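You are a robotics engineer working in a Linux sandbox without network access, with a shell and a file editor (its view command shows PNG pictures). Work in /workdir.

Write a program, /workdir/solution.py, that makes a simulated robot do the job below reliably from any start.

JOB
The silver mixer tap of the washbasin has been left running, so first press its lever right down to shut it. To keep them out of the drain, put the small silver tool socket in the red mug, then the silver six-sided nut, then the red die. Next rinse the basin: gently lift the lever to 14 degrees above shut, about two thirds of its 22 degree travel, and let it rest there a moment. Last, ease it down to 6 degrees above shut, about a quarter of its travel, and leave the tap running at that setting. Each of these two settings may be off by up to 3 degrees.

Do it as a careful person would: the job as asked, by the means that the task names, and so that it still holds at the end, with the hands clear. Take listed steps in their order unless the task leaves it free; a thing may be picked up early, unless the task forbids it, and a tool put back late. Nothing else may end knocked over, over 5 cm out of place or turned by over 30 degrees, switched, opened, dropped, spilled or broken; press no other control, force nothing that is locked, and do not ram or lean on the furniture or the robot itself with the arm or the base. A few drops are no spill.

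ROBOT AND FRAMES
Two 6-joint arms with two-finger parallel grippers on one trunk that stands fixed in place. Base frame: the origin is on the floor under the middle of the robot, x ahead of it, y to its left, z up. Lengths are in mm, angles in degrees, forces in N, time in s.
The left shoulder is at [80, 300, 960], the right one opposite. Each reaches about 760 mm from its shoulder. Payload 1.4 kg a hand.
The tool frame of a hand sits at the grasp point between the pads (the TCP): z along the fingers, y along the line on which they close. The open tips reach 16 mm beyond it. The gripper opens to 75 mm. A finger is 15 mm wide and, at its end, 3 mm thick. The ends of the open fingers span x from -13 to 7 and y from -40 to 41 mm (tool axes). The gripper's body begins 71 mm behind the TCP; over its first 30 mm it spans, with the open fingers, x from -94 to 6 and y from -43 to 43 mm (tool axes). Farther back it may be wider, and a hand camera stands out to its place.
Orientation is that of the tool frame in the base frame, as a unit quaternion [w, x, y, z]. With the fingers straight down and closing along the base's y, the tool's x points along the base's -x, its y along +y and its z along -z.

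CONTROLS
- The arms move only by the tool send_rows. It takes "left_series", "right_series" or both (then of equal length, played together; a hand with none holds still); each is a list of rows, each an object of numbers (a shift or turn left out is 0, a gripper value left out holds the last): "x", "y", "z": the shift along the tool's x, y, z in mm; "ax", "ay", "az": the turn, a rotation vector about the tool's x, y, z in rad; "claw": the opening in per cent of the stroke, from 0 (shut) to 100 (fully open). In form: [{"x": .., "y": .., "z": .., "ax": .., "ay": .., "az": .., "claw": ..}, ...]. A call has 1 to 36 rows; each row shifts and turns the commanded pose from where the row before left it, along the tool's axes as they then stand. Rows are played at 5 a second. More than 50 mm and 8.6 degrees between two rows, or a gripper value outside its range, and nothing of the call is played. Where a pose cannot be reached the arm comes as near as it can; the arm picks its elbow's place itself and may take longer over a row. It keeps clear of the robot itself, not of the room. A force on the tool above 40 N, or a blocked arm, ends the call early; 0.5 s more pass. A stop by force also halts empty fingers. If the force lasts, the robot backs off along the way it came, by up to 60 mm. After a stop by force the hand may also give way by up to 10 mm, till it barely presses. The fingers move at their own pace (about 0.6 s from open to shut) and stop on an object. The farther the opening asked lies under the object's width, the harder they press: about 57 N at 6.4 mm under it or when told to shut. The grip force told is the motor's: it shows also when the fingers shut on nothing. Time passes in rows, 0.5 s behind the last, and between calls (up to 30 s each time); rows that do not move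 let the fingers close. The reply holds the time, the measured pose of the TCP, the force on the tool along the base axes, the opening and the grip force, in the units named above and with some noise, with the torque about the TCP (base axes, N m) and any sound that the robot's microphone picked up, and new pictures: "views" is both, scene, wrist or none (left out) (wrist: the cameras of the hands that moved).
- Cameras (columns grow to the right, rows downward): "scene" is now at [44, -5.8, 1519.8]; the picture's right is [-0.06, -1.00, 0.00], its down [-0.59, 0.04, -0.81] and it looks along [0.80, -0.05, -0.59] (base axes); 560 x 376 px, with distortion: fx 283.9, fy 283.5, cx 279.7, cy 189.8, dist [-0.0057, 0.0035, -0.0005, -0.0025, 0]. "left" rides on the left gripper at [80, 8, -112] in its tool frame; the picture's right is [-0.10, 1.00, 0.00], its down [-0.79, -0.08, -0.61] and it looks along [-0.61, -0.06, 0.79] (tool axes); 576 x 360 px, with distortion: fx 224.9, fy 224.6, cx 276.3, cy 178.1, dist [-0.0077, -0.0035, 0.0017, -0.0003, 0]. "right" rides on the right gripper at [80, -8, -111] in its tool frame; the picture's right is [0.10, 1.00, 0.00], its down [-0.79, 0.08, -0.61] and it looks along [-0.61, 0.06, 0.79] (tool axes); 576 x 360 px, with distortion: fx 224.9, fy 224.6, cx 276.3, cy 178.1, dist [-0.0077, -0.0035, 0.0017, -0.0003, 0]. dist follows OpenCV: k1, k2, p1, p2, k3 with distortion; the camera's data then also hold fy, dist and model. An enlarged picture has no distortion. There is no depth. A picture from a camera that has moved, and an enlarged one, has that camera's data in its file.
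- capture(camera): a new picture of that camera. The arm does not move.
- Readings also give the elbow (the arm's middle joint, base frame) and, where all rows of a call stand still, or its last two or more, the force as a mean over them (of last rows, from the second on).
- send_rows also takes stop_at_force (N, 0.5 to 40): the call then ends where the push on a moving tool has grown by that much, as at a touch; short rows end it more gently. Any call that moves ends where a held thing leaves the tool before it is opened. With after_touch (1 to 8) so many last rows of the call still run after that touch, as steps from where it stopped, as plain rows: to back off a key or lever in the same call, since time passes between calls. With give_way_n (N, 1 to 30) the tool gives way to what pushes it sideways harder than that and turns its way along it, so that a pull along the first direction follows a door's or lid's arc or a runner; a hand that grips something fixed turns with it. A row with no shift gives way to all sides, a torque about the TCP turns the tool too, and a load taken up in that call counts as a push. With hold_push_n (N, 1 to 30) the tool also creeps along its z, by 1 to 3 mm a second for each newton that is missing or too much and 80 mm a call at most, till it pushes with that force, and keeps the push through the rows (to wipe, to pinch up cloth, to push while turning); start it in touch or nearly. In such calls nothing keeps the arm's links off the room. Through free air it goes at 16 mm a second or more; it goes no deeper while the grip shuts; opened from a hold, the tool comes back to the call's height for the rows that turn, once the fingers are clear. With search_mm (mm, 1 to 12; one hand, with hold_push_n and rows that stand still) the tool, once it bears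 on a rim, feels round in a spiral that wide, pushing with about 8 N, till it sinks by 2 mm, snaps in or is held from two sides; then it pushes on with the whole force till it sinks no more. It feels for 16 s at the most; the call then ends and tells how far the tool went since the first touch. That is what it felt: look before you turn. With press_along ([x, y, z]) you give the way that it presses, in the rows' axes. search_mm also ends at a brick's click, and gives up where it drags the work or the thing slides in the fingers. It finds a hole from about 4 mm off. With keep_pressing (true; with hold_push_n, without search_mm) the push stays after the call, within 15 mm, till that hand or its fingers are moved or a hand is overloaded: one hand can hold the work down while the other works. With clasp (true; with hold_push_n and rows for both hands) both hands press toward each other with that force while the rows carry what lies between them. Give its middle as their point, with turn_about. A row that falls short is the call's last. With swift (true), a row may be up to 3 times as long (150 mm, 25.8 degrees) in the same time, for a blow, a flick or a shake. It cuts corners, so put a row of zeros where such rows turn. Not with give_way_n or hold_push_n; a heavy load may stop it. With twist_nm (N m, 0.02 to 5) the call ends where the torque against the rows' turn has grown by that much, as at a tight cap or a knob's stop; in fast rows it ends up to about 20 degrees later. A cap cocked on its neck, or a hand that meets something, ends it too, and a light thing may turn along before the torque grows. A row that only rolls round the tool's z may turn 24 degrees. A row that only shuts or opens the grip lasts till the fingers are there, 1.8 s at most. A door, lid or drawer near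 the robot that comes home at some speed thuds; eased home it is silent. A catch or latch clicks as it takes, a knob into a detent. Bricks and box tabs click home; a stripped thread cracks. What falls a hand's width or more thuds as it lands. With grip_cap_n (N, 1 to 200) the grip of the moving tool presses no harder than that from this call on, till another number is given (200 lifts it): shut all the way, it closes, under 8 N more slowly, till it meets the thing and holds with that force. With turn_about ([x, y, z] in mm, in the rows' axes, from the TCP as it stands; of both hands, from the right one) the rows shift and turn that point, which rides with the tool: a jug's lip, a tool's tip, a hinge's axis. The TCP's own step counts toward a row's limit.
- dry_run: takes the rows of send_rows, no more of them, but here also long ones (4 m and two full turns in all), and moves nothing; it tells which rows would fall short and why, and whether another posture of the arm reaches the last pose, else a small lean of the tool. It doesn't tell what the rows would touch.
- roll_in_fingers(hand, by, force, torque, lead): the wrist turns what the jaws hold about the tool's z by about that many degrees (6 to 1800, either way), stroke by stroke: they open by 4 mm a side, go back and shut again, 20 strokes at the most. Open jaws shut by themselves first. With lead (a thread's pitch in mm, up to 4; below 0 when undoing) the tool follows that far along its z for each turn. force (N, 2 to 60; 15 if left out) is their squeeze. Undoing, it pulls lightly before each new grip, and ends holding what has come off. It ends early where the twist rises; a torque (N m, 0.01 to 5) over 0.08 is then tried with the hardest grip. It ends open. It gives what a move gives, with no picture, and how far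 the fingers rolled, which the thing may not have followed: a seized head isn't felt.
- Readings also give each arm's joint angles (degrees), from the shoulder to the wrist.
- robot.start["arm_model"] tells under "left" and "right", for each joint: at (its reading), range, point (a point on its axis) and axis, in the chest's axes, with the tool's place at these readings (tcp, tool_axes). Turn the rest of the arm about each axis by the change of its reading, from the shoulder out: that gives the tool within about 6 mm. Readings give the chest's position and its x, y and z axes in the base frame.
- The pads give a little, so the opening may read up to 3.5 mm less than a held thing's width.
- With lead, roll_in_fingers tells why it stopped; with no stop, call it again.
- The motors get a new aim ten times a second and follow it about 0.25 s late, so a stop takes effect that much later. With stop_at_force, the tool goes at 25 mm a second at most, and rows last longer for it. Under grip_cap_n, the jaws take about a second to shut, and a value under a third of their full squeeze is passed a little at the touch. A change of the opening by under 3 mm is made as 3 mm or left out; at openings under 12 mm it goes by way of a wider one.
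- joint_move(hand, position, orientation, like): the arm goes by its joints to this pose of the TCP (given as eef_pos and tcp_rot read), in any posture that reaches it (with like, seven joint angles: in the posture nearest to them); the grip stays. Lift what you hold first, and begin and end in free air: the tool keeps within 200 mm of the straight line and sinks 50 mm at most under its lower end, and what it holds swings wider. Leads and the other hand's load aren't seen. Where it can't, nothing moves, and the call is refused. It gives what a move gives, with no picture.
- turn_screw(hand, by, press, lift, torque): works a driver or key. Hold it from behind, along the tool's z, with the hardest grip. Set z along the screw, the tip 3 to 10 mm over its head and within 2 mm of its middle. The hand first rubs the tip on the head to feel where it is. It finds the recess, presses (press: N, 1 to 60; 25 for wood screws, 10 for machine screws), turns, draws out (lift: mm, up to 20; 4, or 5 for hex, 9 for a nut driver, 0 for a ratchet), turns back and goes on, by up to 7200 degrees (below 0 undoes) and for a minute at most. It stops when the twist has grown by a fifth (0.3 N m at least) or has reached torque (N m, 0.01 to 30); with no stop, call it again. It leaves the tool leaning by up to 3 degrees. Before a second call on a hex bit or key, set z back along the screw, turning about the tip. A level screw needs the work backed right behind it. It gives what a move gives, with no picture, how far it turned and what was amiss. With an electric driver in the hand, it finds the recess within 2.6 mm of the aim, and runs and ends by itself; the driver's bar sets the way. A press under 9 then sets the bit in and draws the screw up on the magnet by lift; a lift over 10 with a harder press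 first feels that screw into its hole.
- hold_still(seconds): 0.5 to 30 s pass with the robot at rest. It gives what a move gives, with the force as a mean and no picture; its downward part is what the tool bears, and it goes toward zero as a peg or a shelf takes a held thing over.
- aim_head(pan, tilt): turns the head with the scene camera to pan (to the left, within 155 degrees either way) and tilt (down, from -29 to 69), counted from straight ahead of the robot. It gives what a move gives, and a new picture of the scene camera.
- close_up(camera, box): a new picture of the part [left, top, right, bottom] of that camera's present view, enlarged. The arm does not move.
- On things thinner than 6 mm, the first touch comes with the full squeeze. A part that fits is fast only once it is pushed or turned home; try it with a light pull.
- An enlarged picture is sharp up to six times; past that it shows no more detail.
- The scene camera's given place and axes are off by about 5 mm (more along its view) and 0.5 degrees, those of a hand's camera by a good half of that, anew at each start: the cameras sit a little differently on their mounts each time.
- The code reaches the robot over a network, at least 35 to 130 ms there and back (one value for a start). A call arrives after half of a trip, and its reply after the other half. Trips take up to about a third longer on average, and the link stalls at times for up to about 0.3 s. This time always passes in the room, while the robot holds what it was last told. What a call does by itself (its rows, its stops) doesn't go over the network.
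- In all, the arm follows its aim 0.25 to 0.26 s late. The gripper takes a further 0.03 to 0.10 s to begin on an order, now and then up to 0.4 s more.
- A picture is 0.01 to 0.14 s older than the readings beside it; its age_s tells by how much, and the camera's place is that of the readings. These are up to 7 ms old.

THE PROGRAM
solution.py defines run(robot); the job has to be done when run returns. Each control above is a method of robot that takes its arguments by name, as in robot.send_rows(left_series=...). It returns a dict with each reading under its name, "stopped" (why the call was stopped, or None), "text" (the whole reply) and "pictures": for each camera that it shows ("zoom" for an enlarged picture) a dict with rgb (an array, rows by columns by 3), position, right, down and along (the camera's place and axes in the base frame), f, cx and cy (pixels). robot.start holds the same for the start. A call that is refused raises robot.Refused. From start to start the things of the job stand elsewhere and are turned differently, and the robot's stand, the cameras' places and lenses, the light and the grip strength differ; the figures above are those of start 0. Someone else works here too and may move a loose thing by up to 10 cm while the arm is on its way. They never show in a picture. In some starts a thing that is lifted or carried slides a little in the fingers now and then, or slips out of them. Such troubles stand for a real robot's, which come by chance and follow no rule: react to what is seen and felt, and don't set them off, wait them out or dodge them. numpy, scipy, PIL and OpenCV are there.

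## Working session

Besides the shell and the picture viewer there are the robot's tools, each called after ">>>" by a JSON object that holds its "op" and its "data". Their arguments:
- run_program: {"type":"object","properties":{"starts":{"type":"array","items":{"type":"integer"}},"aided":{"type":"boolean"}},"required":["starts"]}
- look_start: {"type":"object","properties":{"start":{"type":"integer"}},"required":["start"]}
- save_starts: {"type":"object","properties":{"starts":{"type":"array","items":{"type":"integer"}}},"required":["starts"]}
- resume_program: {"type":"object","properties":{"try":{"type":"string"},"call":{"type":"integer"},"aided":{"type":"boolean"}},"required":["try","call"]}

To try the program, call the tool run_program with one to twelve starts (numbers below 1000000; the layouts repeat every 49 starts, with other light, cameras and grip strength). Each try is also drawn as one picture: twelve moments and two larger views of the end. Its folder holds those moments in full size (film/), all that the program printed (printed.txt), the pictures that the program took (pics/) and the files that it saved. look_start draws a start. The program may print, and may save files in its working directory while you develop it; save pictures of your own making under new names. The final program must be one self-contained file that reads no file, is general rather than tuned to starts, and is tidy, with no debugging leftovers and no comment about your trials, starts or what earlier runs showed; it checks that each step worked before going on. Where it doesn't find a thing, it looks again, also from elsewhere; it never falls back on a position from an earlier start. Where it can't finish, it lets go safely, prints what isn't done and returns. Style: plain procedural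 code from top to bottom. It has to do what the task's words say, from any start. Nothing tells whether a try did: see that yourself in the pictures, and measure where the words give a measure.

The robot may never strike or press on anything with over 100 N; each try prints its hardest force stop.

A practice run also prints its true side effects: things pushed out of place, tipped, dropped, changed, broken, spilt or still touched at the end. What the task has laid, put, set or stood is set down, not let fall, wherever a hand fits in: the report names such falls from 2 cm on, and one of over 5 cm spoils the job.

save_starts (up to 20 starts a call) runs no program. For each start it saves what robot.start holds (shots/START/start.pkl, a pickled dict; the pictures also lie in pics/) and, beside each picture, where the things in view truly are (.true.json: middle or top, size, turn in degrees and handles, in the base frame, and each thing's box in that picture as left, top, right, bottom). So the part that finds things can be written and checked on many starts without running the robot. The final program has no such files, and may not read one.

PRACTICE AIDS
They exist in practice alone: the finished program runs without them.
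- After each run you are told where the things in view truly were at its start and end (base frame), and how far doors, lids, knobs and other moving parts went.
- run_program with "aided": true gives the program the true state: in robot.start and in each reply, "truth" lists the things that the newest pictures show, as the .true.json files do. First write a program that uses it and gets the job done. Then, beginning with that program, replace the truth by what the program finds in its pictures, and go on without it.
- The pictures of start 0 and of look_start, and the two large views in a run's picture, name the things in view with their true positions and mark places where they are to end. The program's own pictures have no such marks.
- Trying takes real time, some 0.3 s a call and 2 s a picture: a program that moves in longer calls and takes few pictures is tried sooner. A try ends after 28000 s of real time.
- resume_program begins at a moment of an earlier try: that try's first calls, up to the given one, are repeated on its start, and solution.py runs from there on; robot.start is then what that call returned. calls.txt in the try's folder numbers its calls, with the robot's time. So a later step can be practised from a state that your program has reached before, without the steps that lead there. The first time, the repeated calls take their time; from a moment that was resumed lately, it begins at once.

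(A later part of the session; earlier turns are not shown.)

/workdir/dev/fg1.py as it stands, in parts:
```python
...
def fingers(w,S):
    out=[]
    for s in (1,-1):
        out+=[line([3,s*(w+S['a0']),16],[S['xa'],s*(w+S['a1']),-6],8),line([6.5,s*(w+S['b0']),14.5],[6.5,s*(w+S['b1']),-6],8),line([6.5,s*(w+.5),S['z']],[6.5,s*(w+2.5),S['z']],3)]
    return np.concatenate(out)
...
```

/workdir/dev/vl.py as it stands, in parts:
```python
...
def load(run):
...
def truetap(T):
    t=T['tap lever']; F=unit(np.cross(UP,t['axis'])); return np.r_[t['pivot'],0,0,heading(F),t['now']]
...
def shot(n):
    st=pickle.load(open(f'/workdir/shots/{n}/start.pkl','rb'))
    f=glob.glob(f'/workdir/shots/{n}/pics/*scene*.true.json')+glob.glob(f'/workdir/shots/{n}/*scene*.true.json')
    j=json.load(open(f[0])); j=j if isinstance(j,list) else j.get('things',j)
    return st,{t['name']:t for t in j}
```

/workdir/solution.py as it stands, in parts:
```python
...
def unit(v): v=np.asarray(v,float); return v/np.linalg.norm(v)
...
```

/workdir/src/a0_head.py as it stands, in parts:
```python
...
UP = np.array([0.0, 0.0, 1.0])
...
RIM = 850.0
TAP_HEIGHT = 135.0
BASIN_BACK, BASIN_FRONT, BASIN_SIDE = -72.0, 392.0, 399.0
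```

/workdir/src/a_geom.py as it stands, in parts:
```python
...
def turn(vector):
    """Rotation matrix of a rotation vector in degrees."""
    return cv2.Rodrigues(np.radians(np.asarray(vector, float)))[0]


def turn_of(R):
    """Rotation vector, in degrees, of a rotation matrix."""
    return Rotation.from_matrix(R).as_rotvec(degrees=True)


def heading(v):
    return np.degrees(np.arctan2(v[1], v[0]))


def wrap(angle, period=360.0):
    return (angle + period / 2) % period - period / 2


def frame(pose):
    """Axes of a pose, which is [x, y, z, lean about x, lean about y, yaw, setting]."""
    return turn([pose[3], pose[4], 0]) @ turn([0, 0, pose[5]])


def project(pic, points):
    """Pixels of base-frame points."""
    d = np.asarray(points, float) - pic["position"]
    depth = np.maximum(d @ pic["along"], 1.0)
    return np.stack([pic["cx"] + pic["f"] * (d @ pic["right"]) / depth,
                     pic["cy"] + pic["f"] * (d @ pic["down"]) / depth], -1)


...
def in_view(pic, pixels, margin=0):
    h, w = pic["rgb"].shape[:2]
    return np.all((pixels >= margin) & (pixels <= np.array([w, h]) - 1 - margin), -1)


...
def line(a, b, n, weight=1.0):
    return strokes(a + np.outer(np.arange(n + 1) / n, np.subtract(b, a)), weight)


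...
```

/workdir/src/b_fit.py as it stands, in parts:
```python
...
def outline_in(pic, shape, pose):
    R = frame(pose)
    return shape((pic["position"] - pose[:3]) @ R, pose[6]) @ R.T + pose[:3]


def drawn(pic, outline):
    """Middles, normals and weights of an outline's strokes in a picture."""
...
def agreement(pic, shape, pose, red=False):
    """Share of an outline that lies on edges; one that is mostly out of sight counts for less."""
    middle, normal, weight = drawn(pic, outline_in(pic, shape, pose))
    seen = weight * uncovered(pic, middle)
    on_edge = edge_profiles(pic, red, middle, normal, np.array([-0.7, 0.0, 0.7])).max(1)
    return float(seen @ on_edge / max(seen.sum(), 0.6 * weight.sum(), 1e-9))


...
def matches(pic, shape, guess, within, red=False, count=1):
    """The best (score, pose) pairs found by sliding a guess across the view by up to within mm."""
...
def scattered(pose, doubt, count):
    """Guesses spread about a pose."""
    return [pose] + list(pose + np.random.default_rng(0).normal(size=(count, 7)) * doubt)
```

```bash
cd /workdir && cat >> src/a0_head.py <<'E'
LEVER_HIGH, LEVER_LOW = 14.0, 6.0

# Ways in which each thing can rest: height of its middle, how far it is tipped over, the turn
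# after which it looks the same (0 if round), and the direction across which it is best gripped.
RESTS = {"socket": [(13, 0, 0, 0), (8.5, 90, 180, 90)],
         "nut": [(4, 0, 60, 0), (8.2, 90, 180, 0)],
         "die": [(8, 0, 90, 0)],
         "mug": [(95, 0, 0, 0)]}
RED = ("die", "mug")

# Cross-sections of a finger in the tool frame: z, least x, thickness. Greatest x is 6.5.
FINGER = np.array([[16, -5, 3], [-6, -27, 7], [-26, -44, 13], [-41, -64, 20], [-53, -96, 25], [-60, -96, 28]])
JOINT_LAG = np.array([0.2, 0.8, 0.0, 0.5, 0.35, 0.25, 0.3])

now = {}      # the latest readings
aim = {}      # each arm's commanded joint angles
lens = {}     # each camera's whole view; that of a hand in its tool frame
mount = {}    # how far each hand's camera sits from where it is said to be
room = {}     # the poses last seen by the head's camera


E
cat > src/d_arm.py <<'E'


# ---------------------------------------------------------------- moving the arms

def tool_axes(direction, tilt, roll=0.0):
    """Fingers swung from straight down by tilt, toward the heading direction."""
    return turn([0, 0, direction]) @ turn([0, -tilt, 0]) @ np.diag([-1.0, 1.0, -1.0]) @ turn([0, 0, roll])


def tool_pose(hand):
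    return np.array(now[hand + "_eef_pos"]), Rotation.from_quat(np.roll(now[hand + "_tcp_rot"], -1)).as_matrix()


def from_shoulder(hand, point):
    return point[:3] - np.add(now["arm_model"][hand]["point"][0], now["chest position"])


def chain(hand, joints):
    """The tool's position and axes at these joint angles, and its motion per degree of each."""
    model = now["arm_model"][hand]
    R, shift, axes, points = np.eye(3), np.zeros(3), [], []
    for axis, point, change in zip(np.array(model["axis"]), np.array(model["point"]), joints - model["at"]):
        axes.append(R @ axis)
        points.append(R @ point + shift)
        R = R @ turn(axis * change)
        shift = points[-1] - R @ point
    p = R @ model["tcp"] + shift
    motion = np.vstack([np.radians(np.cross(axes, p - points).T), np.transpose(axes)])
    return p + np.round(now["chest position"]), R @ np.transpose(model["tool_axes"]), motion


def solve_arm(hand, p, R, least_bend=28.0):
    """Joint angles for a pose and by how much they miss it; short of reach the tool leans."""
    low, high = np.transpose(now["arm_model"][hand]["range"]) * 1.0
    low, high = np.minimum(low + 3, (low + high) / 2), np.maximum(high - 3, (low + high) / 2)
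    low[3] = least_bend
    joints, weights = np.clip(aim[hand], low, high), np.array([1, 1, 1, 0.7, 0.7, 0.7])
    for _ in range(60):
        at, axes, motion = chain(hand, joints)
        miss, J = np.r_[p - at, turn_of(R @ axes.T)] * weights, motion * weights[:, None]
        for _ in range(2):
            step = np.linalg.solve(J.T @ J + 0.01 * np.eye(7), J.T @ miss)
            J = J * ~((joints <= low) & (step < 0) | (joints >= high) & (step > 0))
        joints = np.clip(joints + step / max(1.0, np.abs(step).max() / 12), low, high)
        if np.abs(step).max() < 0.02:
            break
    return joints, np.linalg.norm(miss)


def drive(robot, hand, joints, pace, opening=None, **options):
    """Move by the joints at pace mm a row; tells whether the whole move was played."""
    start = aim[hand]

    def poses(n):
        return [chain(hand, start + (joints - start) * i / n)[:2] for i in range(n + 1)]

    def steps(path):
        return [np.r_[(p1 - p0) @ R0, np.radians(turn_of(R0.T @ R1))] for (p0, R0), (p1, R1) in zip(path, path[1:])]

    longest = max(max(np.linalg.norm(s[:3]) / pace, np.linalg.norm(s[3:]) / 0.12) for s in steps(poses(10)))
    rows = [dict(zip(("x", "y", "z", "ax", "ay", "az"), s.tolist())) for s in steps(poses(int(10 * longest) + 1))]
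    if opening is not None:
        rows[0]["claw"] = min(100.0, opening / 0.75)
    rows.append({})
    for first in range(0, len(rows), 36):
        now.update(robot.send_rows(**{hand + "_series": rows[first:first + 36]}, **options))
        if now["stopped"]:
            aim[hand] = np.array(now[hand + "_joint angles"])
            return False
    aim[hand] = joints
    return True


def go(robot, hand, p, R, pace=40.0, opening=None):
    """Move the tool to a pose, leading each joint by as much as its friction holds it back."""
    joints = solve_arm(hand, p, R)[0]
    lead = JOINT_LAG * np.clip((joints - now[hand + "_joint angles"]) / 0.4, -1, 1)
    return drive(robot, hand, joints + lead, pace, opening)


def rise(robot, hand, height, pace=25.0):
    """Go straight up to a height, keeping the tool's axes as far as the reach allows."""
    p, R = tool_pose(hand)
    while p[2] < height:
        p[2] = min(height, p[2] + 80)
        if not go(robot, hand, p, R, pace):
            return False
    return True


def grip(robot, hand, opening):
    rows = [{"claw": min(100.0, opening / 0.75)}] + [{}] * (5 if opening == 0 else 2)
    now.update(robot.send_rows(**{hand + "_series": rows}, grip_cap_n=28))


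def park(robot, hand):
    """Fold the arm, with the hand high and out of the head's view of the basin."""
    facing = wrap(room["tap"][5] - 180) if "tap" in room else 0.0
    direction = min(facing - 12, 0.0) if hand == "right" else max(facing + 12, 0.0)
    place = turn([0, 0, direction]) @ [290, 0, 0] - from_shoulder(hand, np.zeros(3))
    return go(robot, hand, np.r_[place[:2], RIM + 160], tool_axes(direction, 60))


def finger_corners(opening, side, z):
    """Corners of a finger's cross-sections at the heights z, in the tool frame."""
    back, thick = (np.interp(-z, -FINGER[:, 0], FINGER[:, k]) for k in (1, 2))
    return np.concatenate([np.c_[x + 0 * z, side * (opening / 2 + y) + 0 * z, z]
                           for x in (back, back / 2, 6.5) for y in (0, thick)])


def hand_points(opening):
    """Points on the fingers, the gripper, the wrist and the camera, in the tool frame."""
    def block(xs, ys, zs):
        return np.stack(np.meshgrid(xs, ys, zs), -1).reshape(-1, 3)

    return np.concatenate([finger_corners(opening, side, np.linspace(16, -60, 20)) for side in (-1, 1)]
                          + [block(np.linspace(-96, 7, 6), np.linspace(-48, 48, 7), [-60, -80, -100]),
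                             block([-80, -44, -8], [-36, 0, 36], [-130, -160, -200, -240]),
                             block([20, 45], [-12, 12], [-120, -160]),
                             block([65, 105], [-26, 0, 26], [-100, -145])])
E
cat > src/e_look.py <<'E'


# ---------------------------------------------------------------- looking

def in_tool_frame(pic, hand):
    p, R = tool_pose(hand)
    return {**pic, "position": (pic["position"] - p) @ R, **{k: pic[k] @ R for k in ("right", "down", "along")}}


def turn_head(robot, pan, tilt):
    now.update(robot.aim_head(pan=float(pan), tilt=float(tilt)))
    lens["scene"] = now["pictures"]["scene"]


def enlarged(robot, camera, point, zoom):
    """An enlarged picture about a point, given in the frame of lens[camera]."""
    size = np.array(lens[camera]["rgb"].shape[1::-1])
    box = np.ceil(size / zoom)
    corner = np.clip(np.round(project(lens[camera], point) - box / 2), 0, size - box)
    return dict(robot.close_up(camera=camera, box=[int(v) for v in (*corner, *(corner + box))])["pictures"]["zoom"])


def hand_view(robot, hand, point, zoom):
    """The hand's picture about a base-frame point, with the fingers marked as hiding it."""
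    p, R = tool_pose(hand)
    pic = enlarged(robot, hand, (point - p) @ R + mount[hand], zoom)
    pic["position"] = pic["position"] - R @ mount[hand]
    hidden = np.zeros(pic["rgb"].shape[:2], np.uint8)
    for side in (-1, 1):
        for z in zip(FINGER[:, 0], FINGER[1:, 0]):
            corners = p + finger_corners(now[hand + "_gripper_width"], side, np.array(z)) @ R.T
            cv2.fillConvexPoly(hidden, cv2.convexHull(project(pic, corners).astype(np.int32)), 1)
    margin = 2 * int(pic["f"] * 0.012) + 5
    pic["hidden"] = cv2.dilate(hidden, cv2.getStructuringElement(cv2.MORPH_ELLIPSE, (margin, margin))) > 0
    return pic


def check_mount(robot, hand):
    """See from the open fingertips how far the hand's camera sits from its stated place."""
    pic = in_tool_frame(enlarged(robot, hand, np.array([0.0, 0.0, 8.0]), 2.8), hand)
    expected = np.r_[np.zeros(6), now[hand + "_gripper_width"]]
    guesses = [expected + np.r_[pic["along"] * depth, np.zeros(4)] for depth in (-4, 0, 4)]
    pose, score = locate(pic, fingertips_shape, guesses, 10, expected, [2, 2, 2, 0.01, 0.01, 0.01, 0.2])
    mount[hand] = pose[:3] if score > 0.45 else np.zeros(3)


def top_view(pic):
    """The picture redrawn as if the plane of the rim were seen from far above."""
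    far, scale, size = 1e5, 4.0, 400
    middle = pic["position"] + 600 * unit(pic["along"] * [1, 1, 0])
    view = {"position": np.r_[middle[:2], RIM + far], "right": np.array([0.0, -1.0, 0.0]),
            "down": np.array([-1.0, 0.0, 0.0]), "along": -UP, "f": far / scale, "cx": size / 2, "cy": size / 2}
    v, u = np.indices((size, size))
    at = project(pic, view["position"] + far * ray(view, u[..., None], v[..., None])).astype(np.float32)
    view["rgb"] = cv2.remap(pic["rgb"], at[..., 0], at[..., 1], cv2.INTER_CUBIC, borderMode=cv2.BORDER_REPLICATE)
    view["hidden"] = ~in_view(pic, at, 1)
    return view


def likely_taps(pic):
    """Where a tap may stand, by the outlines of basin and tap in a wide picture; best first."""
    view, ranked = top_view(pic), []
    guesses = [np.r_[view["position"][:2], RIM, 0, 0, heading(-pic["along"]) + a, 0] for a in range(-60, 61, 2)]
    basins = sorted((m for guess in guesses for m in matches(view, basin_shape, guess, 800)), key=lambda m: -m[0])
    for _, basin in basins[:16]:
        basin = fit(view, basin_shape, basin, basin, [999, 999, 1, 0.01, 0.01, 5, 1], spreads=(2, 1.5, 1))
        guess = basin + [0, 0, TAP_HEIGHT, 0, 0, 0, 15]
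        score = locate(pic, tap_shape, [guess], 50, guess, [20, 20, 3, 0.1, 0.1, 1, 5])[1]
        ranked.append((score + agreement(view, basin_shape, basin), guess))
    taps = []
    for _, guess in sorted(ranked, key=lambda r: -r[0]):
        if all(np.linalg.norm(guess[:2] - other[:2]) > 60 for other in taps):
            taps.append(guess)
    return taps[:3]


def tap_from_head(robot, expected):
    """The tap's pose and lever angle in a close-up from the head, or None."""
    pic = enlarged(robot, "scene", expected[:3] + frame(expected) @ [30, 0, -45], 5)
    guesses = [np.r_[expected[:6], angle] for angle in range(0, 23, 3)]
    pose, score = locate(pic, tap_shape, guesses, 70, expected, [40, 40, 3, 0.3, 0.3, 1.5, 8])
    return pose if score > 0.3 else None


def find_tap(robot):
    """Find the basin by its tap and turn the head to it."""
    for pan in (-15, -50, 20, -85, 55):
        turn_head(robot, pan, 43)
        for guess in likely_taps(lens["scene"]):
            room["tap"] = guess
            turn_head(robot, heading(guess[:3] + frame(guess) @ [220, -100, 0]), 43)
            park(robot, "right")
            park(robot, "left")
            pose = tap_from_head(robot, guess)
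            if pose is not None:
                room["tap"] = pose
                return True
    return False


def on_basin(point):
    """A base-frame point's place from the foot of the tap: forward, to the right, up."""
    return (point - room["tap"][:3]) @ turn([0, 0, room["tap"][5]]) + TAP_HEIGHT * UP


def basin_point(forward, right, up=0.0):
    return room["tap"][:3] + turn([0, 0, room["tap"][5]]) @ [forward, right, up - TAP_HEIGHT]


def surface(points):
    """The height of the basin under points; far below beside it."""
    forward, right, _ = on_basin(points).T
    inside = np.minimum(BOWL_FRONT - forward, np.minimum(forward - BOWL_BACK, (BOWL_SIDE - np.abs(right)) / 1.5))
    height = RIM - BOWL_DEPTH * np.sqrt(1 - (1 - np.clip(inside / 110, 0, 1)) ** 2)
    return np.where((forward < BASIN_FRONT + 5) & (np.abs(right) < BASIN_SIDE + 5), height, 0.0)


def shape_of(name):
    return {"socket": socket_shape, "nut": nut_shape, "die": die_shape, "mug": mug_shape}[name]


def rest_of(name, pose):
    return min(RESTS[name], key=lambda rest: abs(rest[1] - pose[6]))


def colour_fits(pic, name, pose):
    """Whether the picture is red there for a red thing, and not red for a silver one."""
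    wall = 39 * unit((pic["position"] - pose[:3]) * [1, 1, 0]) - 25 * UP if name == "mug" else 0
    u, v = project(pic, pose[:3] + wall)
    size = int(8 * pic["f"] / np.linalg.norm(pose[:3] - pic["position"])) + 1
    patch = cv2.getRectSubPix(pic["rgb"], (size, size), (float(u), float(v))).astype(float)
    return (np.median((patch[..., 0] - patch[..., 1]) / (patch[..., 0] + patch[..., 1] + 10)) > 0.22) == (name in RED)


def sightings(pic, name, spot):
    """(agreement, name, pose) for what looks like this thing in a head's picture of a spot."""
    shape, red, found = shape_of(name), name in RED, []
    for height, tipped, period, _ in RESTS[name]:
        guesses = [np.r_[spot + height * UP, 0, 0, yaw, tipped] for yaw in range(0, max(period, 1), 15)]
        likely = sorted((m for guess in guesses for m in matches(pic, shape, guess, 400, red, 4)), key=lambda m: -m[0])
        tried = []
        for _, pose in likely:
            sight = pose[:3] - pic["position"]
            pose[:3] += sight * (spot[2] + height - pose[2]) / sight[2]
            new = all(np.linalg.norm(pose[:3] - other) > 8 for other in tried)
            if new and len(tried) < 5 and surface(pose[:3]) > 0 and colour_fits(pic, name, pose):
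                tried.append(pose[:3])
                pose = fit(pic, shape, pose, pose, [30, 30, 1, 0.2, 0.2, 20, 0.01], red)
                found.append((agreement(pic, shape, pose, red), name, pose))
    return found


def survey(robot, names):
    """Look over the basin, front rim first, until these things are seen; note them in room."""
    spots = [(340, -290, 0), (350, -70, 0), (350, 170, 0), (200, -330, 0)]
    spots += [(forward, right, -BOWL_DEPTH) for right in (0, -220, 220) for forward in (190,)]
    spots += [(20, -220, 0), (20, 220, 0), (220, 330, 0)]
    seen = []
    for spot in spots:
        spot = basin_point(*spot)
        pic = enlarged(robot, "scene", spot, 4.5)
        seen += [s for name in names for s in sightings(pic, name, spot)]
        best = {}
        for score, name, pose in sorted(seen, key=lambda s: -s[0]):
            apart = all(np.linalg.norm(pose[:3] - other[:3]) > 14 for other in best.values())
            if score > 0.42 and name not in best and apart:
                best[name] = pose
        if len(best) == len(names):
            break
    for name in RESTS:
        room.pop(name, None)
    room.update(best)


def thing_from_hand(robot, hand, name, expected, within):
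    """A thing's pose as the hand's camera has it, near the expected one, or None."""
    pic = hand_view(robot, hand, expected[:3] - (25 * UP if name == "mug" else 0), 1.6 if name == "mug" else 3)
    sight, period = unit(expected[:3] - pic["position"]), rest_of(name, expected)[2]
    guesses = [expected + np.r_[sight * depth * within, 0, 0, yaw, 0]
               for depth in (-0.6, -0.3, 0, 0.3, 0.6) for yaw in ((0, -12, 12) if period else (0,))]
    doubt = [within / 2] * 3 + [2.5, 2.5, 10, 0.01]
    pose, score = locate(pic, shape_of(name), guesses, within, expected * [1, 1, 1, 0, 0, 1, 1], doubt, name in RED)
    return pose if score > 0.38 and colour_fits(pic, name, pose) else None


def tap_from_hand(robot, hand, expected, doubt, count):
    """The tap's pose and lever angle as the hand's camera has them, or None."""
    pic = hand_view(robot, hand, expected[:3] + frame(expected) @ [30, 0, -35], 1.9)
    pose, score = locate(pic, tap_shape, scattered(expected, doubt, count), 3 * doubt[0] + 4, expected, doubt, keep=5)
    angles = [np.r_[pose[:6], angle] for angle in np.arange(-3, 25, 0.5)]
    other = fit(pic, tap_shape, max(angles, key=lambda a: agreement(pic, tap_shape, a)), pose, doubt)
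    score, pose = max((score, pose), (agreement(pic, tap_shape, other), other), key=lambda r: r[0])
    return pose if score > 0.27 else None
E
sed -i 's/^BASIN_BACK, BASIN_FRONT, BASIN_SIDE = .*/&\nBOWL_BACK, BOWL_FRONT, BOWL_SIDE, BOWL_DEPTH = 40.0, 349.0, 365.0, 115.0/' src/a0_head.py
cat > src/f_lever.py <<'E'


# ---------------------------------------------------------------- the lever
# The open fingers form a fork round the lever's end, one above it and one below. The wrist
# alone then nods the fork up or down, since it moves more finely than the larger joints.

def fork_pose(hand, tap, back):
    """The tool's pose with the lever's end between the fingers, or back mm short of that."""
    skew = wrap(heading(from_shoulder(hand, tap)) - tap[5] - 180) * 0.6
    R = frame(tap) @ tool_axes(180 + skew, 85, 90)
    return tap[:3] + frame(tap) @ [68, 0, 31 + 1.2 * tap[6]] - R @ [-2, 0, 3 + back], R


def off_fork(hand, tap, back=0.0):
    """The way, in tool axes, that the tool still has to go to the fork pose."""
    p, R = tool_pose(hand)
    return (fork_pose(hand, tap, back)[0] - p) @ R


def reach_lever(robot, hand):
    """Bring the fork round the lever by sight; gives the tap as the hand sees it, or None."""
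    tap = room["tap"]
    for back in (130, 170, 100):
        go(robot, hand, *fork_pose(hand, tap, back), opening=FORK_OPENING)
        seen = tap_from_hand(robot, hand, tap, [12, 12, 12, 2.5, 2.5, 2.5, 1], 60)
        if seen is not None:
            break
    for back, tries in ((65, 1), (32, 3), (0, 2)):
        for _ in range(tries):
            if seen is None or not go(robot, hand, *fork_pose(hand, seen, back), pace=15 if back else 8):
                return None
            seen = tap_from_hand(robot, hand, seen, [4, 4, 4, 1.2, 1.2, 1.2, 1], 25)
            if seen is not None and np.all(np.abs(off_fork(hand, seen, back)) < [4, 9, 5]):
                break
    return seen if seen is not None and np.all(np.abs(off_fork(hand, seen)) < [8, 16, 9]) else None


def nod(robot, hand, rise_mm):
    joints = aim[hand].copy()
    joints[4] += rise_mm / chain(hand, joints)[2][2, 4]
    return drive(robot, hand, joints, 6.0)


def watch_lever(robot, hand, tap):
    for _ in range(2):
        seen = tap_from_hand(robot, hand, tap, [2, 2, 2, 0.6, 0.6, 0.6, 4], 12)
        if seen is not None:
            return seen
    return None


def free_lever(robot, hand, tap):
    """Nod the fork back until the lever lies midway between the fingers."""
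    for _ in range(5):
        gap = fork_pose(hand, tap, 0)[0][2] - tool_pose(hand)[0][2]
        if abs(gap) < 5:
            break
        nod(robot, hand, np.clip(gap, -20, 20))


def press_lever_shut(robot, hand, tap):
    """Press until the lever is down and goes no farther; gives the tap as seen then, or None."""
    idle = 0
    for _ in range(12):
        before = tap[6]
        nod(robot, hand, -14 if before > 4 else -9)
        tap = watch_lever(robot, hand, tap)
        if tap is None:
            return None
        idle = idle + 1 if tap[6] < 2.5 and before - tap[6] < 0.6 else 0
        if idle == 2:
            free_lever(robot, hand, tap)
            return watch_lever(robot, hand, tap)
    return None


def set_lever(robot, hand, tap, goal):
    """Ease the lever to an angle and let go of it; gives the tap as seen then, or None."""
    for _ in range(4):
        way, travel = np.sign(goal - tap[6]), 0.0
        while (goal - tap[6]) * way > 1.0 and travel < 130:
            step = np.clip(1.2 * (abs(goal - tap[6]) - 2.4), 2, 12)
            nod(robot, hand, way * step)
            travel += step
            tap = watch_lever(robot, hand, tap)
            if tap is None:
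                return None
        free_lever(robot, hand, tap)
        tap = watch_lever(robot, hand, tap)
        if tap is None or abs(tap[6] - goal) < 2.0:
            return tap
    return None


def leave_lever(robot, hand):
    """Draw the open hand back, park it, and measure the lever from the head; None if unseen."""
    grip(robot, hand, 75)
    p, R = tool_pose(hand)
    for back in (45, 130):
        go(robot, hand, p - back * unit(R[:, 2] * [1, 1, 0]), R, 20)
    park(robot, hand)
    pose = tap_from_head(robot, room["tap"])
    if pose is None:
        return None
    room["tap"] = pose
    return pose[6]


def shut_tap(robot, hand):
    """Gives the shut lever's angle as read by the hand and by the head, or None."""
    for _ in range(3):
        tap = reach_lever(robot, hand)
        if tap is not None:
            tap = press_lever_shut(robot, hand, tap)
        angle = leave_lever(robot, hand)
        if tap is not None and angle is not None and angle < 1.5:
            return tap[6], angle
    return None


def rinse(robot, hand, shut_by_hand, shut_by_head):
    """Lift the lever, let it rest, ease it down; gives the steps that are left undone."""
    undone = ["rinse the basin", "leave the tap running low"]
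    for _ in range(4):
        tap = reach_lever(robot, hand)
        if tap is not None and len(undone) == 2:
            tap = set_lever(robot, hand, tap, shut_by_hand + LEVER_HIGH)
            if tap is not None:
                now.update(robot.hold_still(seconds=3))
                undone.pop(0)
        if tap is not None:
            set_lever(robot, hand, tap, shut_by_hand + LEVER_LOW)
        angle = leave_lever(robot, hand)
        if len(undone) == 1 and angle is not None and abs(angle - shut_by_head - LEVER_LOW) < 2.3:
            return []
    return undone
E
cat > src/g_things.py <<'E'


# ---------------------------------------------------------------- the small things and the mug

def clearance(points, without):
    """How far points stay from the tap, the things not named in without, and the mug's wall."""
    posts = [(*basin_point(forward, 0)[:2], 30, top) for forward, top in ((0, 1020), (50, 1055), (100, 950))]
    posts += [(*room[name][:2], 11, room[name][2] + rest_of(name, room[name])[0])
              for name in ("socket", "nut", "die") if name in room and name not in without]
    posts.append((*room["mug"][:2], 39, room["mug"][2]))
    gaps = []
    for x, y, radius, top in posts:
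        out = np.hypot(points[:, 0] - x, points[:, 1] - y) - radius
        if radius == 39 and "mug" in without:
            out = np.abs(out + 1.5) - 1.5
        gaps.append(np.maximum(out, points[:, 2] - top).min())
    return min(gaps)


def grasp_point(name, pose, R):
    """Where the tool stands with its tips on the surface and the thing between the pads."""
    height = rest_of(name, pose)[0]
    tip = pose[:3] - height * UP
    lean = np.arccos(-R[2, 2])
    ahead = unit(np.cross(R[:, 1], UP))
    return tip - ahead * (3.5 + min(height, 9) * np.tan(max(lean - 0.4, 0))) - R @ [5.5, 0, 16]


def plan_grasp(name):
    """The hand and the tool's axes that take the thing squarely and with most room, or None."""
    pose, points, plans = room[name], hand_points(GRASP_OPENING), []
    _, _, period, across = rest_of(name, pose)
    for hand in aim:
        for swing in range(-70, 71, 7):
            direction = heading(from_shoulder(hand, pose)) + swing
            askew = abs(wrap(direction + 90 - pose[5] - across, period)) if period else 0.0
            for tilt in range(15, 61, 5):
                R = tool_axes(direction, tilt)
                p = grasp_point(name, pose, R)
                placed = p + points @ R.T
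                gap = min(clearance(placed, [name]), (placed[:, 2] - surface(placed))[points[:, 2] < -40].min() - 8)
                cost = (max(16 - gap, 0) ** 2 / 8 + (askew / 9) ** 2 + (swing / 30) ** 2 + ((tilt - 25) / 14) ** 2
                        + max(np.linalg.norm(from_shoulder(hand, room["mug"])[:2]) - 560, 0) / 25)
                if gap > 0 and askew < 32:
                    plans.append((cost, hand, p, R))
    for _, hand, p, R in sorted(plans, key=lambda plan: plan[0]):
        wrist = np.linalg.norm(from_shoulder(hand, p - 200 * R[:, 2]))
        if wrist < 620 and solve_arm(hand, p + 25 * UP, R, 42)[1] < 0.5 and plan_release(hand, 25) is not None:
            return hand, R
    return None


def plan_release(hand, opening):
    """The tool's place from the middle of the mug's mouth, and its axes, to get deepest in."""
    mouth, points = room["mug"][:3], hand_points(opening)
    direction = heading(from_shoulder(hand, mouth))
    for tilt in range(20, 81, 5):
        R = tool_axes(direction, tilt)
        if solve_arm(hand, mouth + 10 * UP, R, 36)[1] < 0.5:
            for depth in range(36, -20, -2):
                offsets = [turn([0, 0, direction]) @ [ahead, 0, -depth] - R @ [0, 0, 16] for ahead in range(-6, 19, 3)]
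                gaps = [clearance(mouth + offset + points @ R.T, ["mug"]) for offset in offsets]
                if max(gaps) > 8:
                    return offsets[np.argmax(gaps)], R
    return None


def holding(hand):
    return 5 < now[hand + "_gripper_width"] < 29


def pick_up(robot, hand, name, R):
    """Come down on the thing by sight and close the fingers; tells whether they hold it."""
    seen = room[name]
    go(robot, hand, np.r_[grasp_point(name, seen, R)[:2], CARRY_HEIGHT], R, opening=GRASP_OPENING)
    for height, within, tries in ((65, 35, 1), (32, 14, 3)):
        for _ in range(tries):
            go(robot, hand, grasp_point(name, seen, R) + height * UP, R, 20)
            seen = thing_from_hand(robot, hand, name, seen, within)
            if seen is None:
                return False
            if np.linalg.norm((grasp_point(name, seen, R) - tool_pose(hand)[0])[:2]) < 5:
                break
    nudge = np.zeros(3)
    for _ in range(3):
        if not go(robot, hand, grasp_point(name, seen, R) + nudge - 3 * UP, R, 8):
            return False
        seen = thing_from_hand(robot, hand, name, seen, 10)
        if seen is None:
            return False
        off = grasp_point(name, seen, R) - tool_pose(hand)[0]
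        if np.linalg.norm(off[:2]) < 3.5 and off[2] > -3:
            break
        nudge += off * [0.5, 0.5, off[2] < 0]
        go(robot, hand, tool_pose(hand)[0] + 18 * UP, R, 10)
    else:
        return False
    grip(robot, hand, 0)
    return holding(hand)


def put_in_mug(robot, hand):
    """Carry the held thing to the mug and let it go inside; tells whether that was done."""
    if not (rise(robot, hand, CARRY_HEIGHT, 15) and holding(hand)):
        return False
    opening = now[hand + "_gripper_width"] + 9
    offset, R = plan_release(hand, opening)
    seen = room["mug"]
    for above, within in ((CARRY_HEIGHT - RIM - 95, 40), (30, 14)):
        if not (go(robot, hand, seen[:3] + np.r_[offset[:2], above], R, 20) and holding(hand)):
            return False
        seen = thing_from_hand(robot, hand, "mug", seen, within)
        if seen is None:
            return False
    if not (go(robot, hand, seen[:3] + offset, R, 10) and holding(hand)):
        return False
    thing_from_hand(robot, hand, "mug", seen, 10)
    grip(robot, hand, opening)
    return True


def stow(robot, name, others):
    """Get one thing into the mug; others are those that still lie about."""
    for _ in range(5):
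        survey(robot, [name, "mug"] + others)
        plan = plan_grasp(name) if name in room and "mug" in room else None
        if plan is None:
            return False
        hand, R = plan
        done = pick_up(robot, hand, name, R) and put_in_mug(robot, hand)
        if not done:
            grip(robot, hand, GRASP_OPENING)
        rise(robot, hand, CARRY_HEIGHT)
        park(robot, hand)
        if done:
            return True
    return False
E
cat > src/h_run.py <<'E'


# ---------------------------------------------------------------- the job

def do_job(robot):
    """Works through the steps in order and gives those that are left undone."""
    things = ["socket", "nut", "die"]
    undone = ["shut the tap"] + [f"put the {name} in the mug" for name in things]
    last_steps = ["rinse the basin", "leave the tap running low"]
    for hand in aim:
        rise(robot, hand, RIM + 160)
        park(robot, hand)
    if not find_tap(robot):
        return undone + last_steps
    for hand in aim:
        check_mount(robot, hand)

    tap_hand = min(aim, key=lambda hand: np.linalg.norm(from_shoulder(hand, room["tap"])))
    shut = shut_tap(robot, tap_hand)
    if shut is None:
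        return undone + last_steps
    for i, name in enumerate(things):
        if not stow(robot, name, things[i + 1:]):
            return undone[i + 1:] + last_steps
    return rinse(robot, tap_hand, *shut)


def run(robot):
    room.clear()
    now.update(robot.start)
    for hand in ("left", "right"):
        aim[hand] = np.array(now[hand + "_joint angles"])
        lens[hand] = in_tool_frame(now["pictures"][hand], hand)
    undone = do_job(robot)
    print("Not done: " + "; ".join(undone) if undone else "The job is done.")
E
sed -i 's/^LEVER_HIGH, LEVER_LOW = .*/\n&\nFORK_OPENING, GRASP_OPENING = 46.0, 40.0\nCARRY_HEIGHT = RIM + 150/' src/a0_head.py
cat > dev/wrap.py <<'E'


# ======================= development wrapper (not part of the final program)
import pickle, time as _time, traceback
_real_run = run
_T = {}
_LOG = []
_IMS = []
np.set_printoptions(precision=1, suppress=True, linewidth=200)
class _Rec:
    def __init__(s, robot):
        s.r = robot; s.start = robot.start; s.Refused = robot.Refused; s.n = 0
        _LOG.append(('start', {}, robot.start)); _T.update({t['name']: t for t in robot.start.get('truth', [])})
    def __getattr__(s, n):
        def f(**k):
            o = getattr(s.r, n)(**k); _LOG.append((n, k, o)); _T.update({t['name']: t for t in o.get('truth', [])})
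            if o.get('stopped') or 'reach' in o['text'] or 'heard' in o['text']:
                print(f'#{len(_LOG)-1} !!', o.get('stopped'), [l for l in o['text'].split('\n') if 'reach' in l or 'heard' in l])
            return o
        return f
def _traced(name, show):
    real = globals()[name]
    def f(*a, **k):
        t = _time.process_time(); out = real(*a, **k)
        try: msg = show(out, *a, **k)
        except Exception as e: msg = 'trace error ' + repr(e)
        if msg is not None: print(f'#{len(_LOG)-1} t{now.get("time_s",0):.0f} {name} {msg} [{_time.process_time()-t:.1f}s]')
        return out
    globals()[name] = f
_last = {}
_locate = locate
def locate(pic, shape, *a, **k):
    out = _locate(pic, shape, *a, **k); _last.update(pic=pic, shape=shape, pose=out[0], score=out[1]); return out
def _snap(pose=None, label=''):
    pic, shape = _last['pic'], _last['shape']; pose = _last['pose'] if pose is None else pose
    im = pic['rgb'].copy(); o = outline_in(pic, shape, pose)
    for (a, b), w in zip(project(pic, o), drawn(pic, o)[2]):
        if w > 1e-6 and np.abs(a).max() < 3000: cv2.line(im, tuple(np.int32(a * 16)), tuple(np.int32(b * 16)), (0, 255, 0), 1, cv2.LINE_AA, 4)
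    cv2.putText(im, f'#{len(_LOG)-1} {label} {_last["score"]:.2f}', (4, 20), 0, .7, (0, 80, 255), 2)
    cv2.imwrite(f'dbg_{len(_LOG)-1:03d}.jpg', im[..., ::-1])
    return 's%.2f' % _last['score']
def _lever(): return _T.get('tap lever', {}).get('now')
def _true(name):
    t = _T.get({'die': 'dice'}.get(name, name)); return np.array(t['centre']) if t else np.full(3, np.nan)
_traced('check_mount', lambda o, r, h: f'{h} {mount[h]} {_snap()}')
_traced('tap_from_head', lambda o, r, e: f'{o} true {_T.get("tap lever",{}).get("pivot")} {_lever()} {_snap(o)}')
_traced('tap_from_hand', lambda o, r, h, e, *a: f'{None if o is None else np.r_[o[:6]-room["tap"][:6],o[6]]} true {_lever()} off {None if o is None else off_fork(h,o)} F {now[h+"_ft_force"]} {_snap(o)}')
_traced('thing_from_hand', lambda o, r, h, n, e, w: f'{n} {None if o is None else np.r_[o[:3]-room[n][:3],o[3:]]} in tool {None if o is None else (o[:3]-tool_pose(h)[0])@tool_pose(h)[1]} w {now[h+"_gripper_width"]} {_snap(o, n)}')
_traced('survey', lambda o, r, names, *a: ' | '.join(f'{n} {room[n][[0,1,2,5,6]]} err {room[n][:3]-_true(n)} at {on_basin(room[n][:3])[:2]}' if n in room else f'{n} MISSING' for n in names))
_traced('go', lambda o, r, h, p, R, *a, **k: f'{h} {p} err {tool_pose(h)[0]-p} lean {np.linalg.norm(turn_of(tool_pose(h)[1]@R.T)):.0f} q4 {aim[h][3]:.0f} F {now[h+"_ft_force"]}')
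_traced('nod', lambda o, r, h, d: f'{d:.1f} z {tool_pose(h)[0][2]:.1f}')
_traced('grip', lambda o, r, h, w: f'{h} {w:.0f} -> {now[h+"_gripper_width"]} {now[h+"_grasp_force"]} N at {tool_pose(h)[0]}')
_traced('plan_grasp', lambda o, n, *a: None if o is None else f'{n} {o[0]} dir {heading(o[1][:,2]):.0f} swing {heading(o[1][:,2])-heading(from_shoulder(o[0],room[n])):.0f} tilt {np.degrees(np.arccos(-o[1][2,2])):.0f} gap {clearance(grasp_point(n,room[n],o[1])+hand_points(GRASP_OPENING)@o[1].T,[n]):.0f}')
for _n in ('pick_up', 'put_in_mug', 'stow', 'shut_tap', 'rinse'): _traced(_n, lambda o, *a, **k: f'==> {o}')
def run(robot):
    try: _real_run(_Rec(robot))
    except Exception: traceback.print_exc(); print(traceback.format_exc())
    finally: pickle.dump([(n, k, {a: ({c: {x: y for x, y in p.items() if isinstance(x, str)} for c, p in b.items()} if a == 'pictures' else b) for a, b in o.items()}) for n, k, o in _LOG], open('log.pkl', 'wb'))
E
cat > dev/build.sh <<'E'
#!/bin/sh
cd /workdir
if [ "$1" = final ]; then cat src/*.py > solution.py; else cat src/*.py dev/wrap.py $2 > solution.py; fi
python -m py_compile solution.py && wc -l solution.py
E
chmod +x dev/build.sh; dev/build.sh dev; head -40 src/a0_head.py
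cat > dev/p1.py <<'E'
from vl import *
for n in (0,2,16,5,10):
    st,T=shot(n); now.update(st); V=load(f'011_start{n}'); T=V[5]['T']
    for h in ('left','right'): aim[h]=np.array(now[h+'_joint angles'])
    room['tap']=truetap(T)
    for k,t in (('socket','socket'),('nut','nut'),('die','dice')): room[k]=np.r_[T[t]['centre'],0,0,T[t]['yaw']+(30 if k=='nut' else 0),0]
    t=T['mug']; c=np.array(t['centre']); d=unit((np.array(t['handles'][0])-c)*[1,1,0]); room['mug']=np.r_[(c-19.5*d)[:2],945,0,0,0,0]
    for k in ('socket','nut','die'):
        t=time.time(); o=plan_grasp(k)
        if o is None: print(n,k,None); continue
        p=grasp_point(k,room[k],o[1]); r=plan_release(o[0],25)
        print(n,k,f'{o[0]} dir {heading(o[1][:,2]):.0f} swing {heading(o[1][:,2])-heading(from_shoulder(o[0],room[k])):.0f} tilt {np.degrees(np.arccos(-o[1][2,2])):.0f} gap {clearance(p+hand_points(GRASP_OPENING)@o[1].T,[k]):.0f}','G',(room[k][:3]-p)@o[1],'release',r[0]+r[1]@[0,0,16],round(np.degrees(np.arccos(-r[1][2,2]))),'%.1fs'%(time.time()-t))
        room.pop(k)
    print('fork',solve_arm('right',*fork_pose('right',room['tap'],0)))
E
cd dev; python p1.py
```

```text
1009 solution.py
"""Shut the tap, put the socket, the nut and the die in the mug, then rinse the basin.

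Everything is found by fitting the outline of its shape to the edges in a picture. The head's
camera gives the layout; the camera on the hand guides each grasp and measures the lever.
Lengths are in mm and angles in degrees.
"""
import cv2
import numpy as np
from scipy.spatial.transform import Rotation

UP = np.array([0.0, 0.0, 1.0])

# The washbasin, measured from the foot of its tap.
RIM = 850.0
TAP_HEIGHT = 135.0
BASIN_BACK, BASIN_FRONT, BASIN_SIDE = -72.0, 392.0, 399.0
BOWL_BACK, BOWL_FRONT, BOWL_SIDE, BOWL_DEPTH = 40.0, 349.0, 365.0, 115.0


LEVER_HIGH, LEVER_LOW = 14.0, 6.0
FORK_OPENING, GRASP_OPENING = 46.0, 40.0
CARRY_HEIGHT = RIM + 150

# Ways in which each thing can rest: height of its middle, how far it is tipped over, the turn
# after which it looks the same (0 if round), and the direction across which it is best gripped.
RESTS = {"socket": [(13, 0, 0, 0), (8.5, 90, 180, 90)],
         "nut": [(4, 0, 60, 0), (8.2, 90, 180, 0)],
         "die": [(8, 0, 90, 0)],
         "mug": [(95, 0, 0, 0)]}
RED = ("die", "mug")

# Cross-sections of a finger in the tool frame: z, least x, thickness. Greatest x is 6.5.
FINGER = np.array([[16, -5, 3], [-6, -27, 7], [-26, -44, 13], [-41, -64, 20], [-53, -96, 25], [-60, -96, 28]])
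JOINT_LAG = np.array([0.2, 0.8, 0.0, 0.5, 0.35, 0.25, 0.3])

now = {}      # the latest readings
aim = {}      # each arm's commanded joint angles
lens = {}     # each camera's whole view; that of a hand in its tool frame
mount = {}    # how far each hand's camera sits from where it is said to be
room = {}     # the poses last seen by the head's camera
0 socket right dir 51 swing 14 tilt 35 gap 15 G [-6.4  0.   8.5] release [ 13.4  12.  -12. ] 50 0.2s
0 nut left dir -34 swing 7 tilt 35 gap 78 G [-0.4  0.  15.2] release [  2.8  -1.  -22. ] 20 0.1s
0 die right dir 67 swing 28 tilt 40 gap 21 G [-4.2 -0.  13.7] release [ 13.4  12.  -12. ] 50 0.1s
fork (array([  4.2,  63.6,   0. ,  43.8, -12.4,  89.6,  90. ]), np.float64(0.0015013845917102727))
2 socket right dir 12 swing -0 tilt 25 gap 90 G [-3.5 -0.   5.8] release [13.7  6.1 -4. ] 60 0.2s
2 nut right dir 50 swing 28 tilt 30 gap 22 G [ 0.  -0.  14.5] release [13.7  6.1 -4. ] 60 0.2s
2 die right dir 51 swing 28 tilt 40 gap 15 G [-4.2  0.  13.7] release [13.7  6.1 -4. ] 60 0.2s
fork (array([-14.2,  33.2,   0. ,  98.9, -37. , 100.5,  90.9]), np.float64(0.0024303339257456414))
16 socket right dir 8 swing 0 tilt 25 gap 20 G [-3.5 -0.   5.8] release [  8.6   2.7 -20. ] 30 0.1s
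16 nut right dir 28 swing 14 tilt 25 gap 17 G [ 0.5 -0.  13.9] release [  8.6   2.7 -20. ] 30 0.1s
16 die right dir 51 swing 35 tilt 40 gap 15 G [-4.2  0.  13.7] release [  8.6   2.7 -20. ] 30 0.1s
fork (array([-31. ,  21.9,   0. , 116.6, -43.5,  91.7,  90.1]), np.float64(0.0034796182248514654))
5 socket left dir -34 swing 0 tilt 25 gap 33 G [-3.5  0.   5.8] release [  2.9  -0.6 -22. ] 20 0.1s
5 nut right dir 52 swing 7 tilt 45 gap 16 G [-1.  -0.  16.8] release [ 9.9 11.3 -4. ] 60 0.2s
5 die left dir 29 swing 49 tilt 50 gap 16 G [-5.5 -0.  16.7] release [  2.9  -0.6 -22. ] 20 0.1s
fork (array([ 11.2,  52. ,   0. ,  65.9, -22.8,  94. ,  90.3]), np.float64(0.005804162398755193))
10 socket left dir -30 swing 0 tilt 25 gap 22 G [-3.5  0.   5.8] release [  2.9  -0.8 -22. ] 20 0.1s
10 nut left dir -37 swing 0 tilt 25 gap 72 G [ 0.5 -0.  13.9] release [  2.9  -0.8 -22. ] 20 0.1s
10 die left dir 13 swing 35 tilt 60 gap 11 G [-6.2  0.  20.3] release [  2.9  -0.8 -22. ] 20 0.1s
fork (array([ 7.6, 70. ,  0. , 31.3, -6.3, 90.7, 90.1]), np.float64(0.004084950045042456))
```

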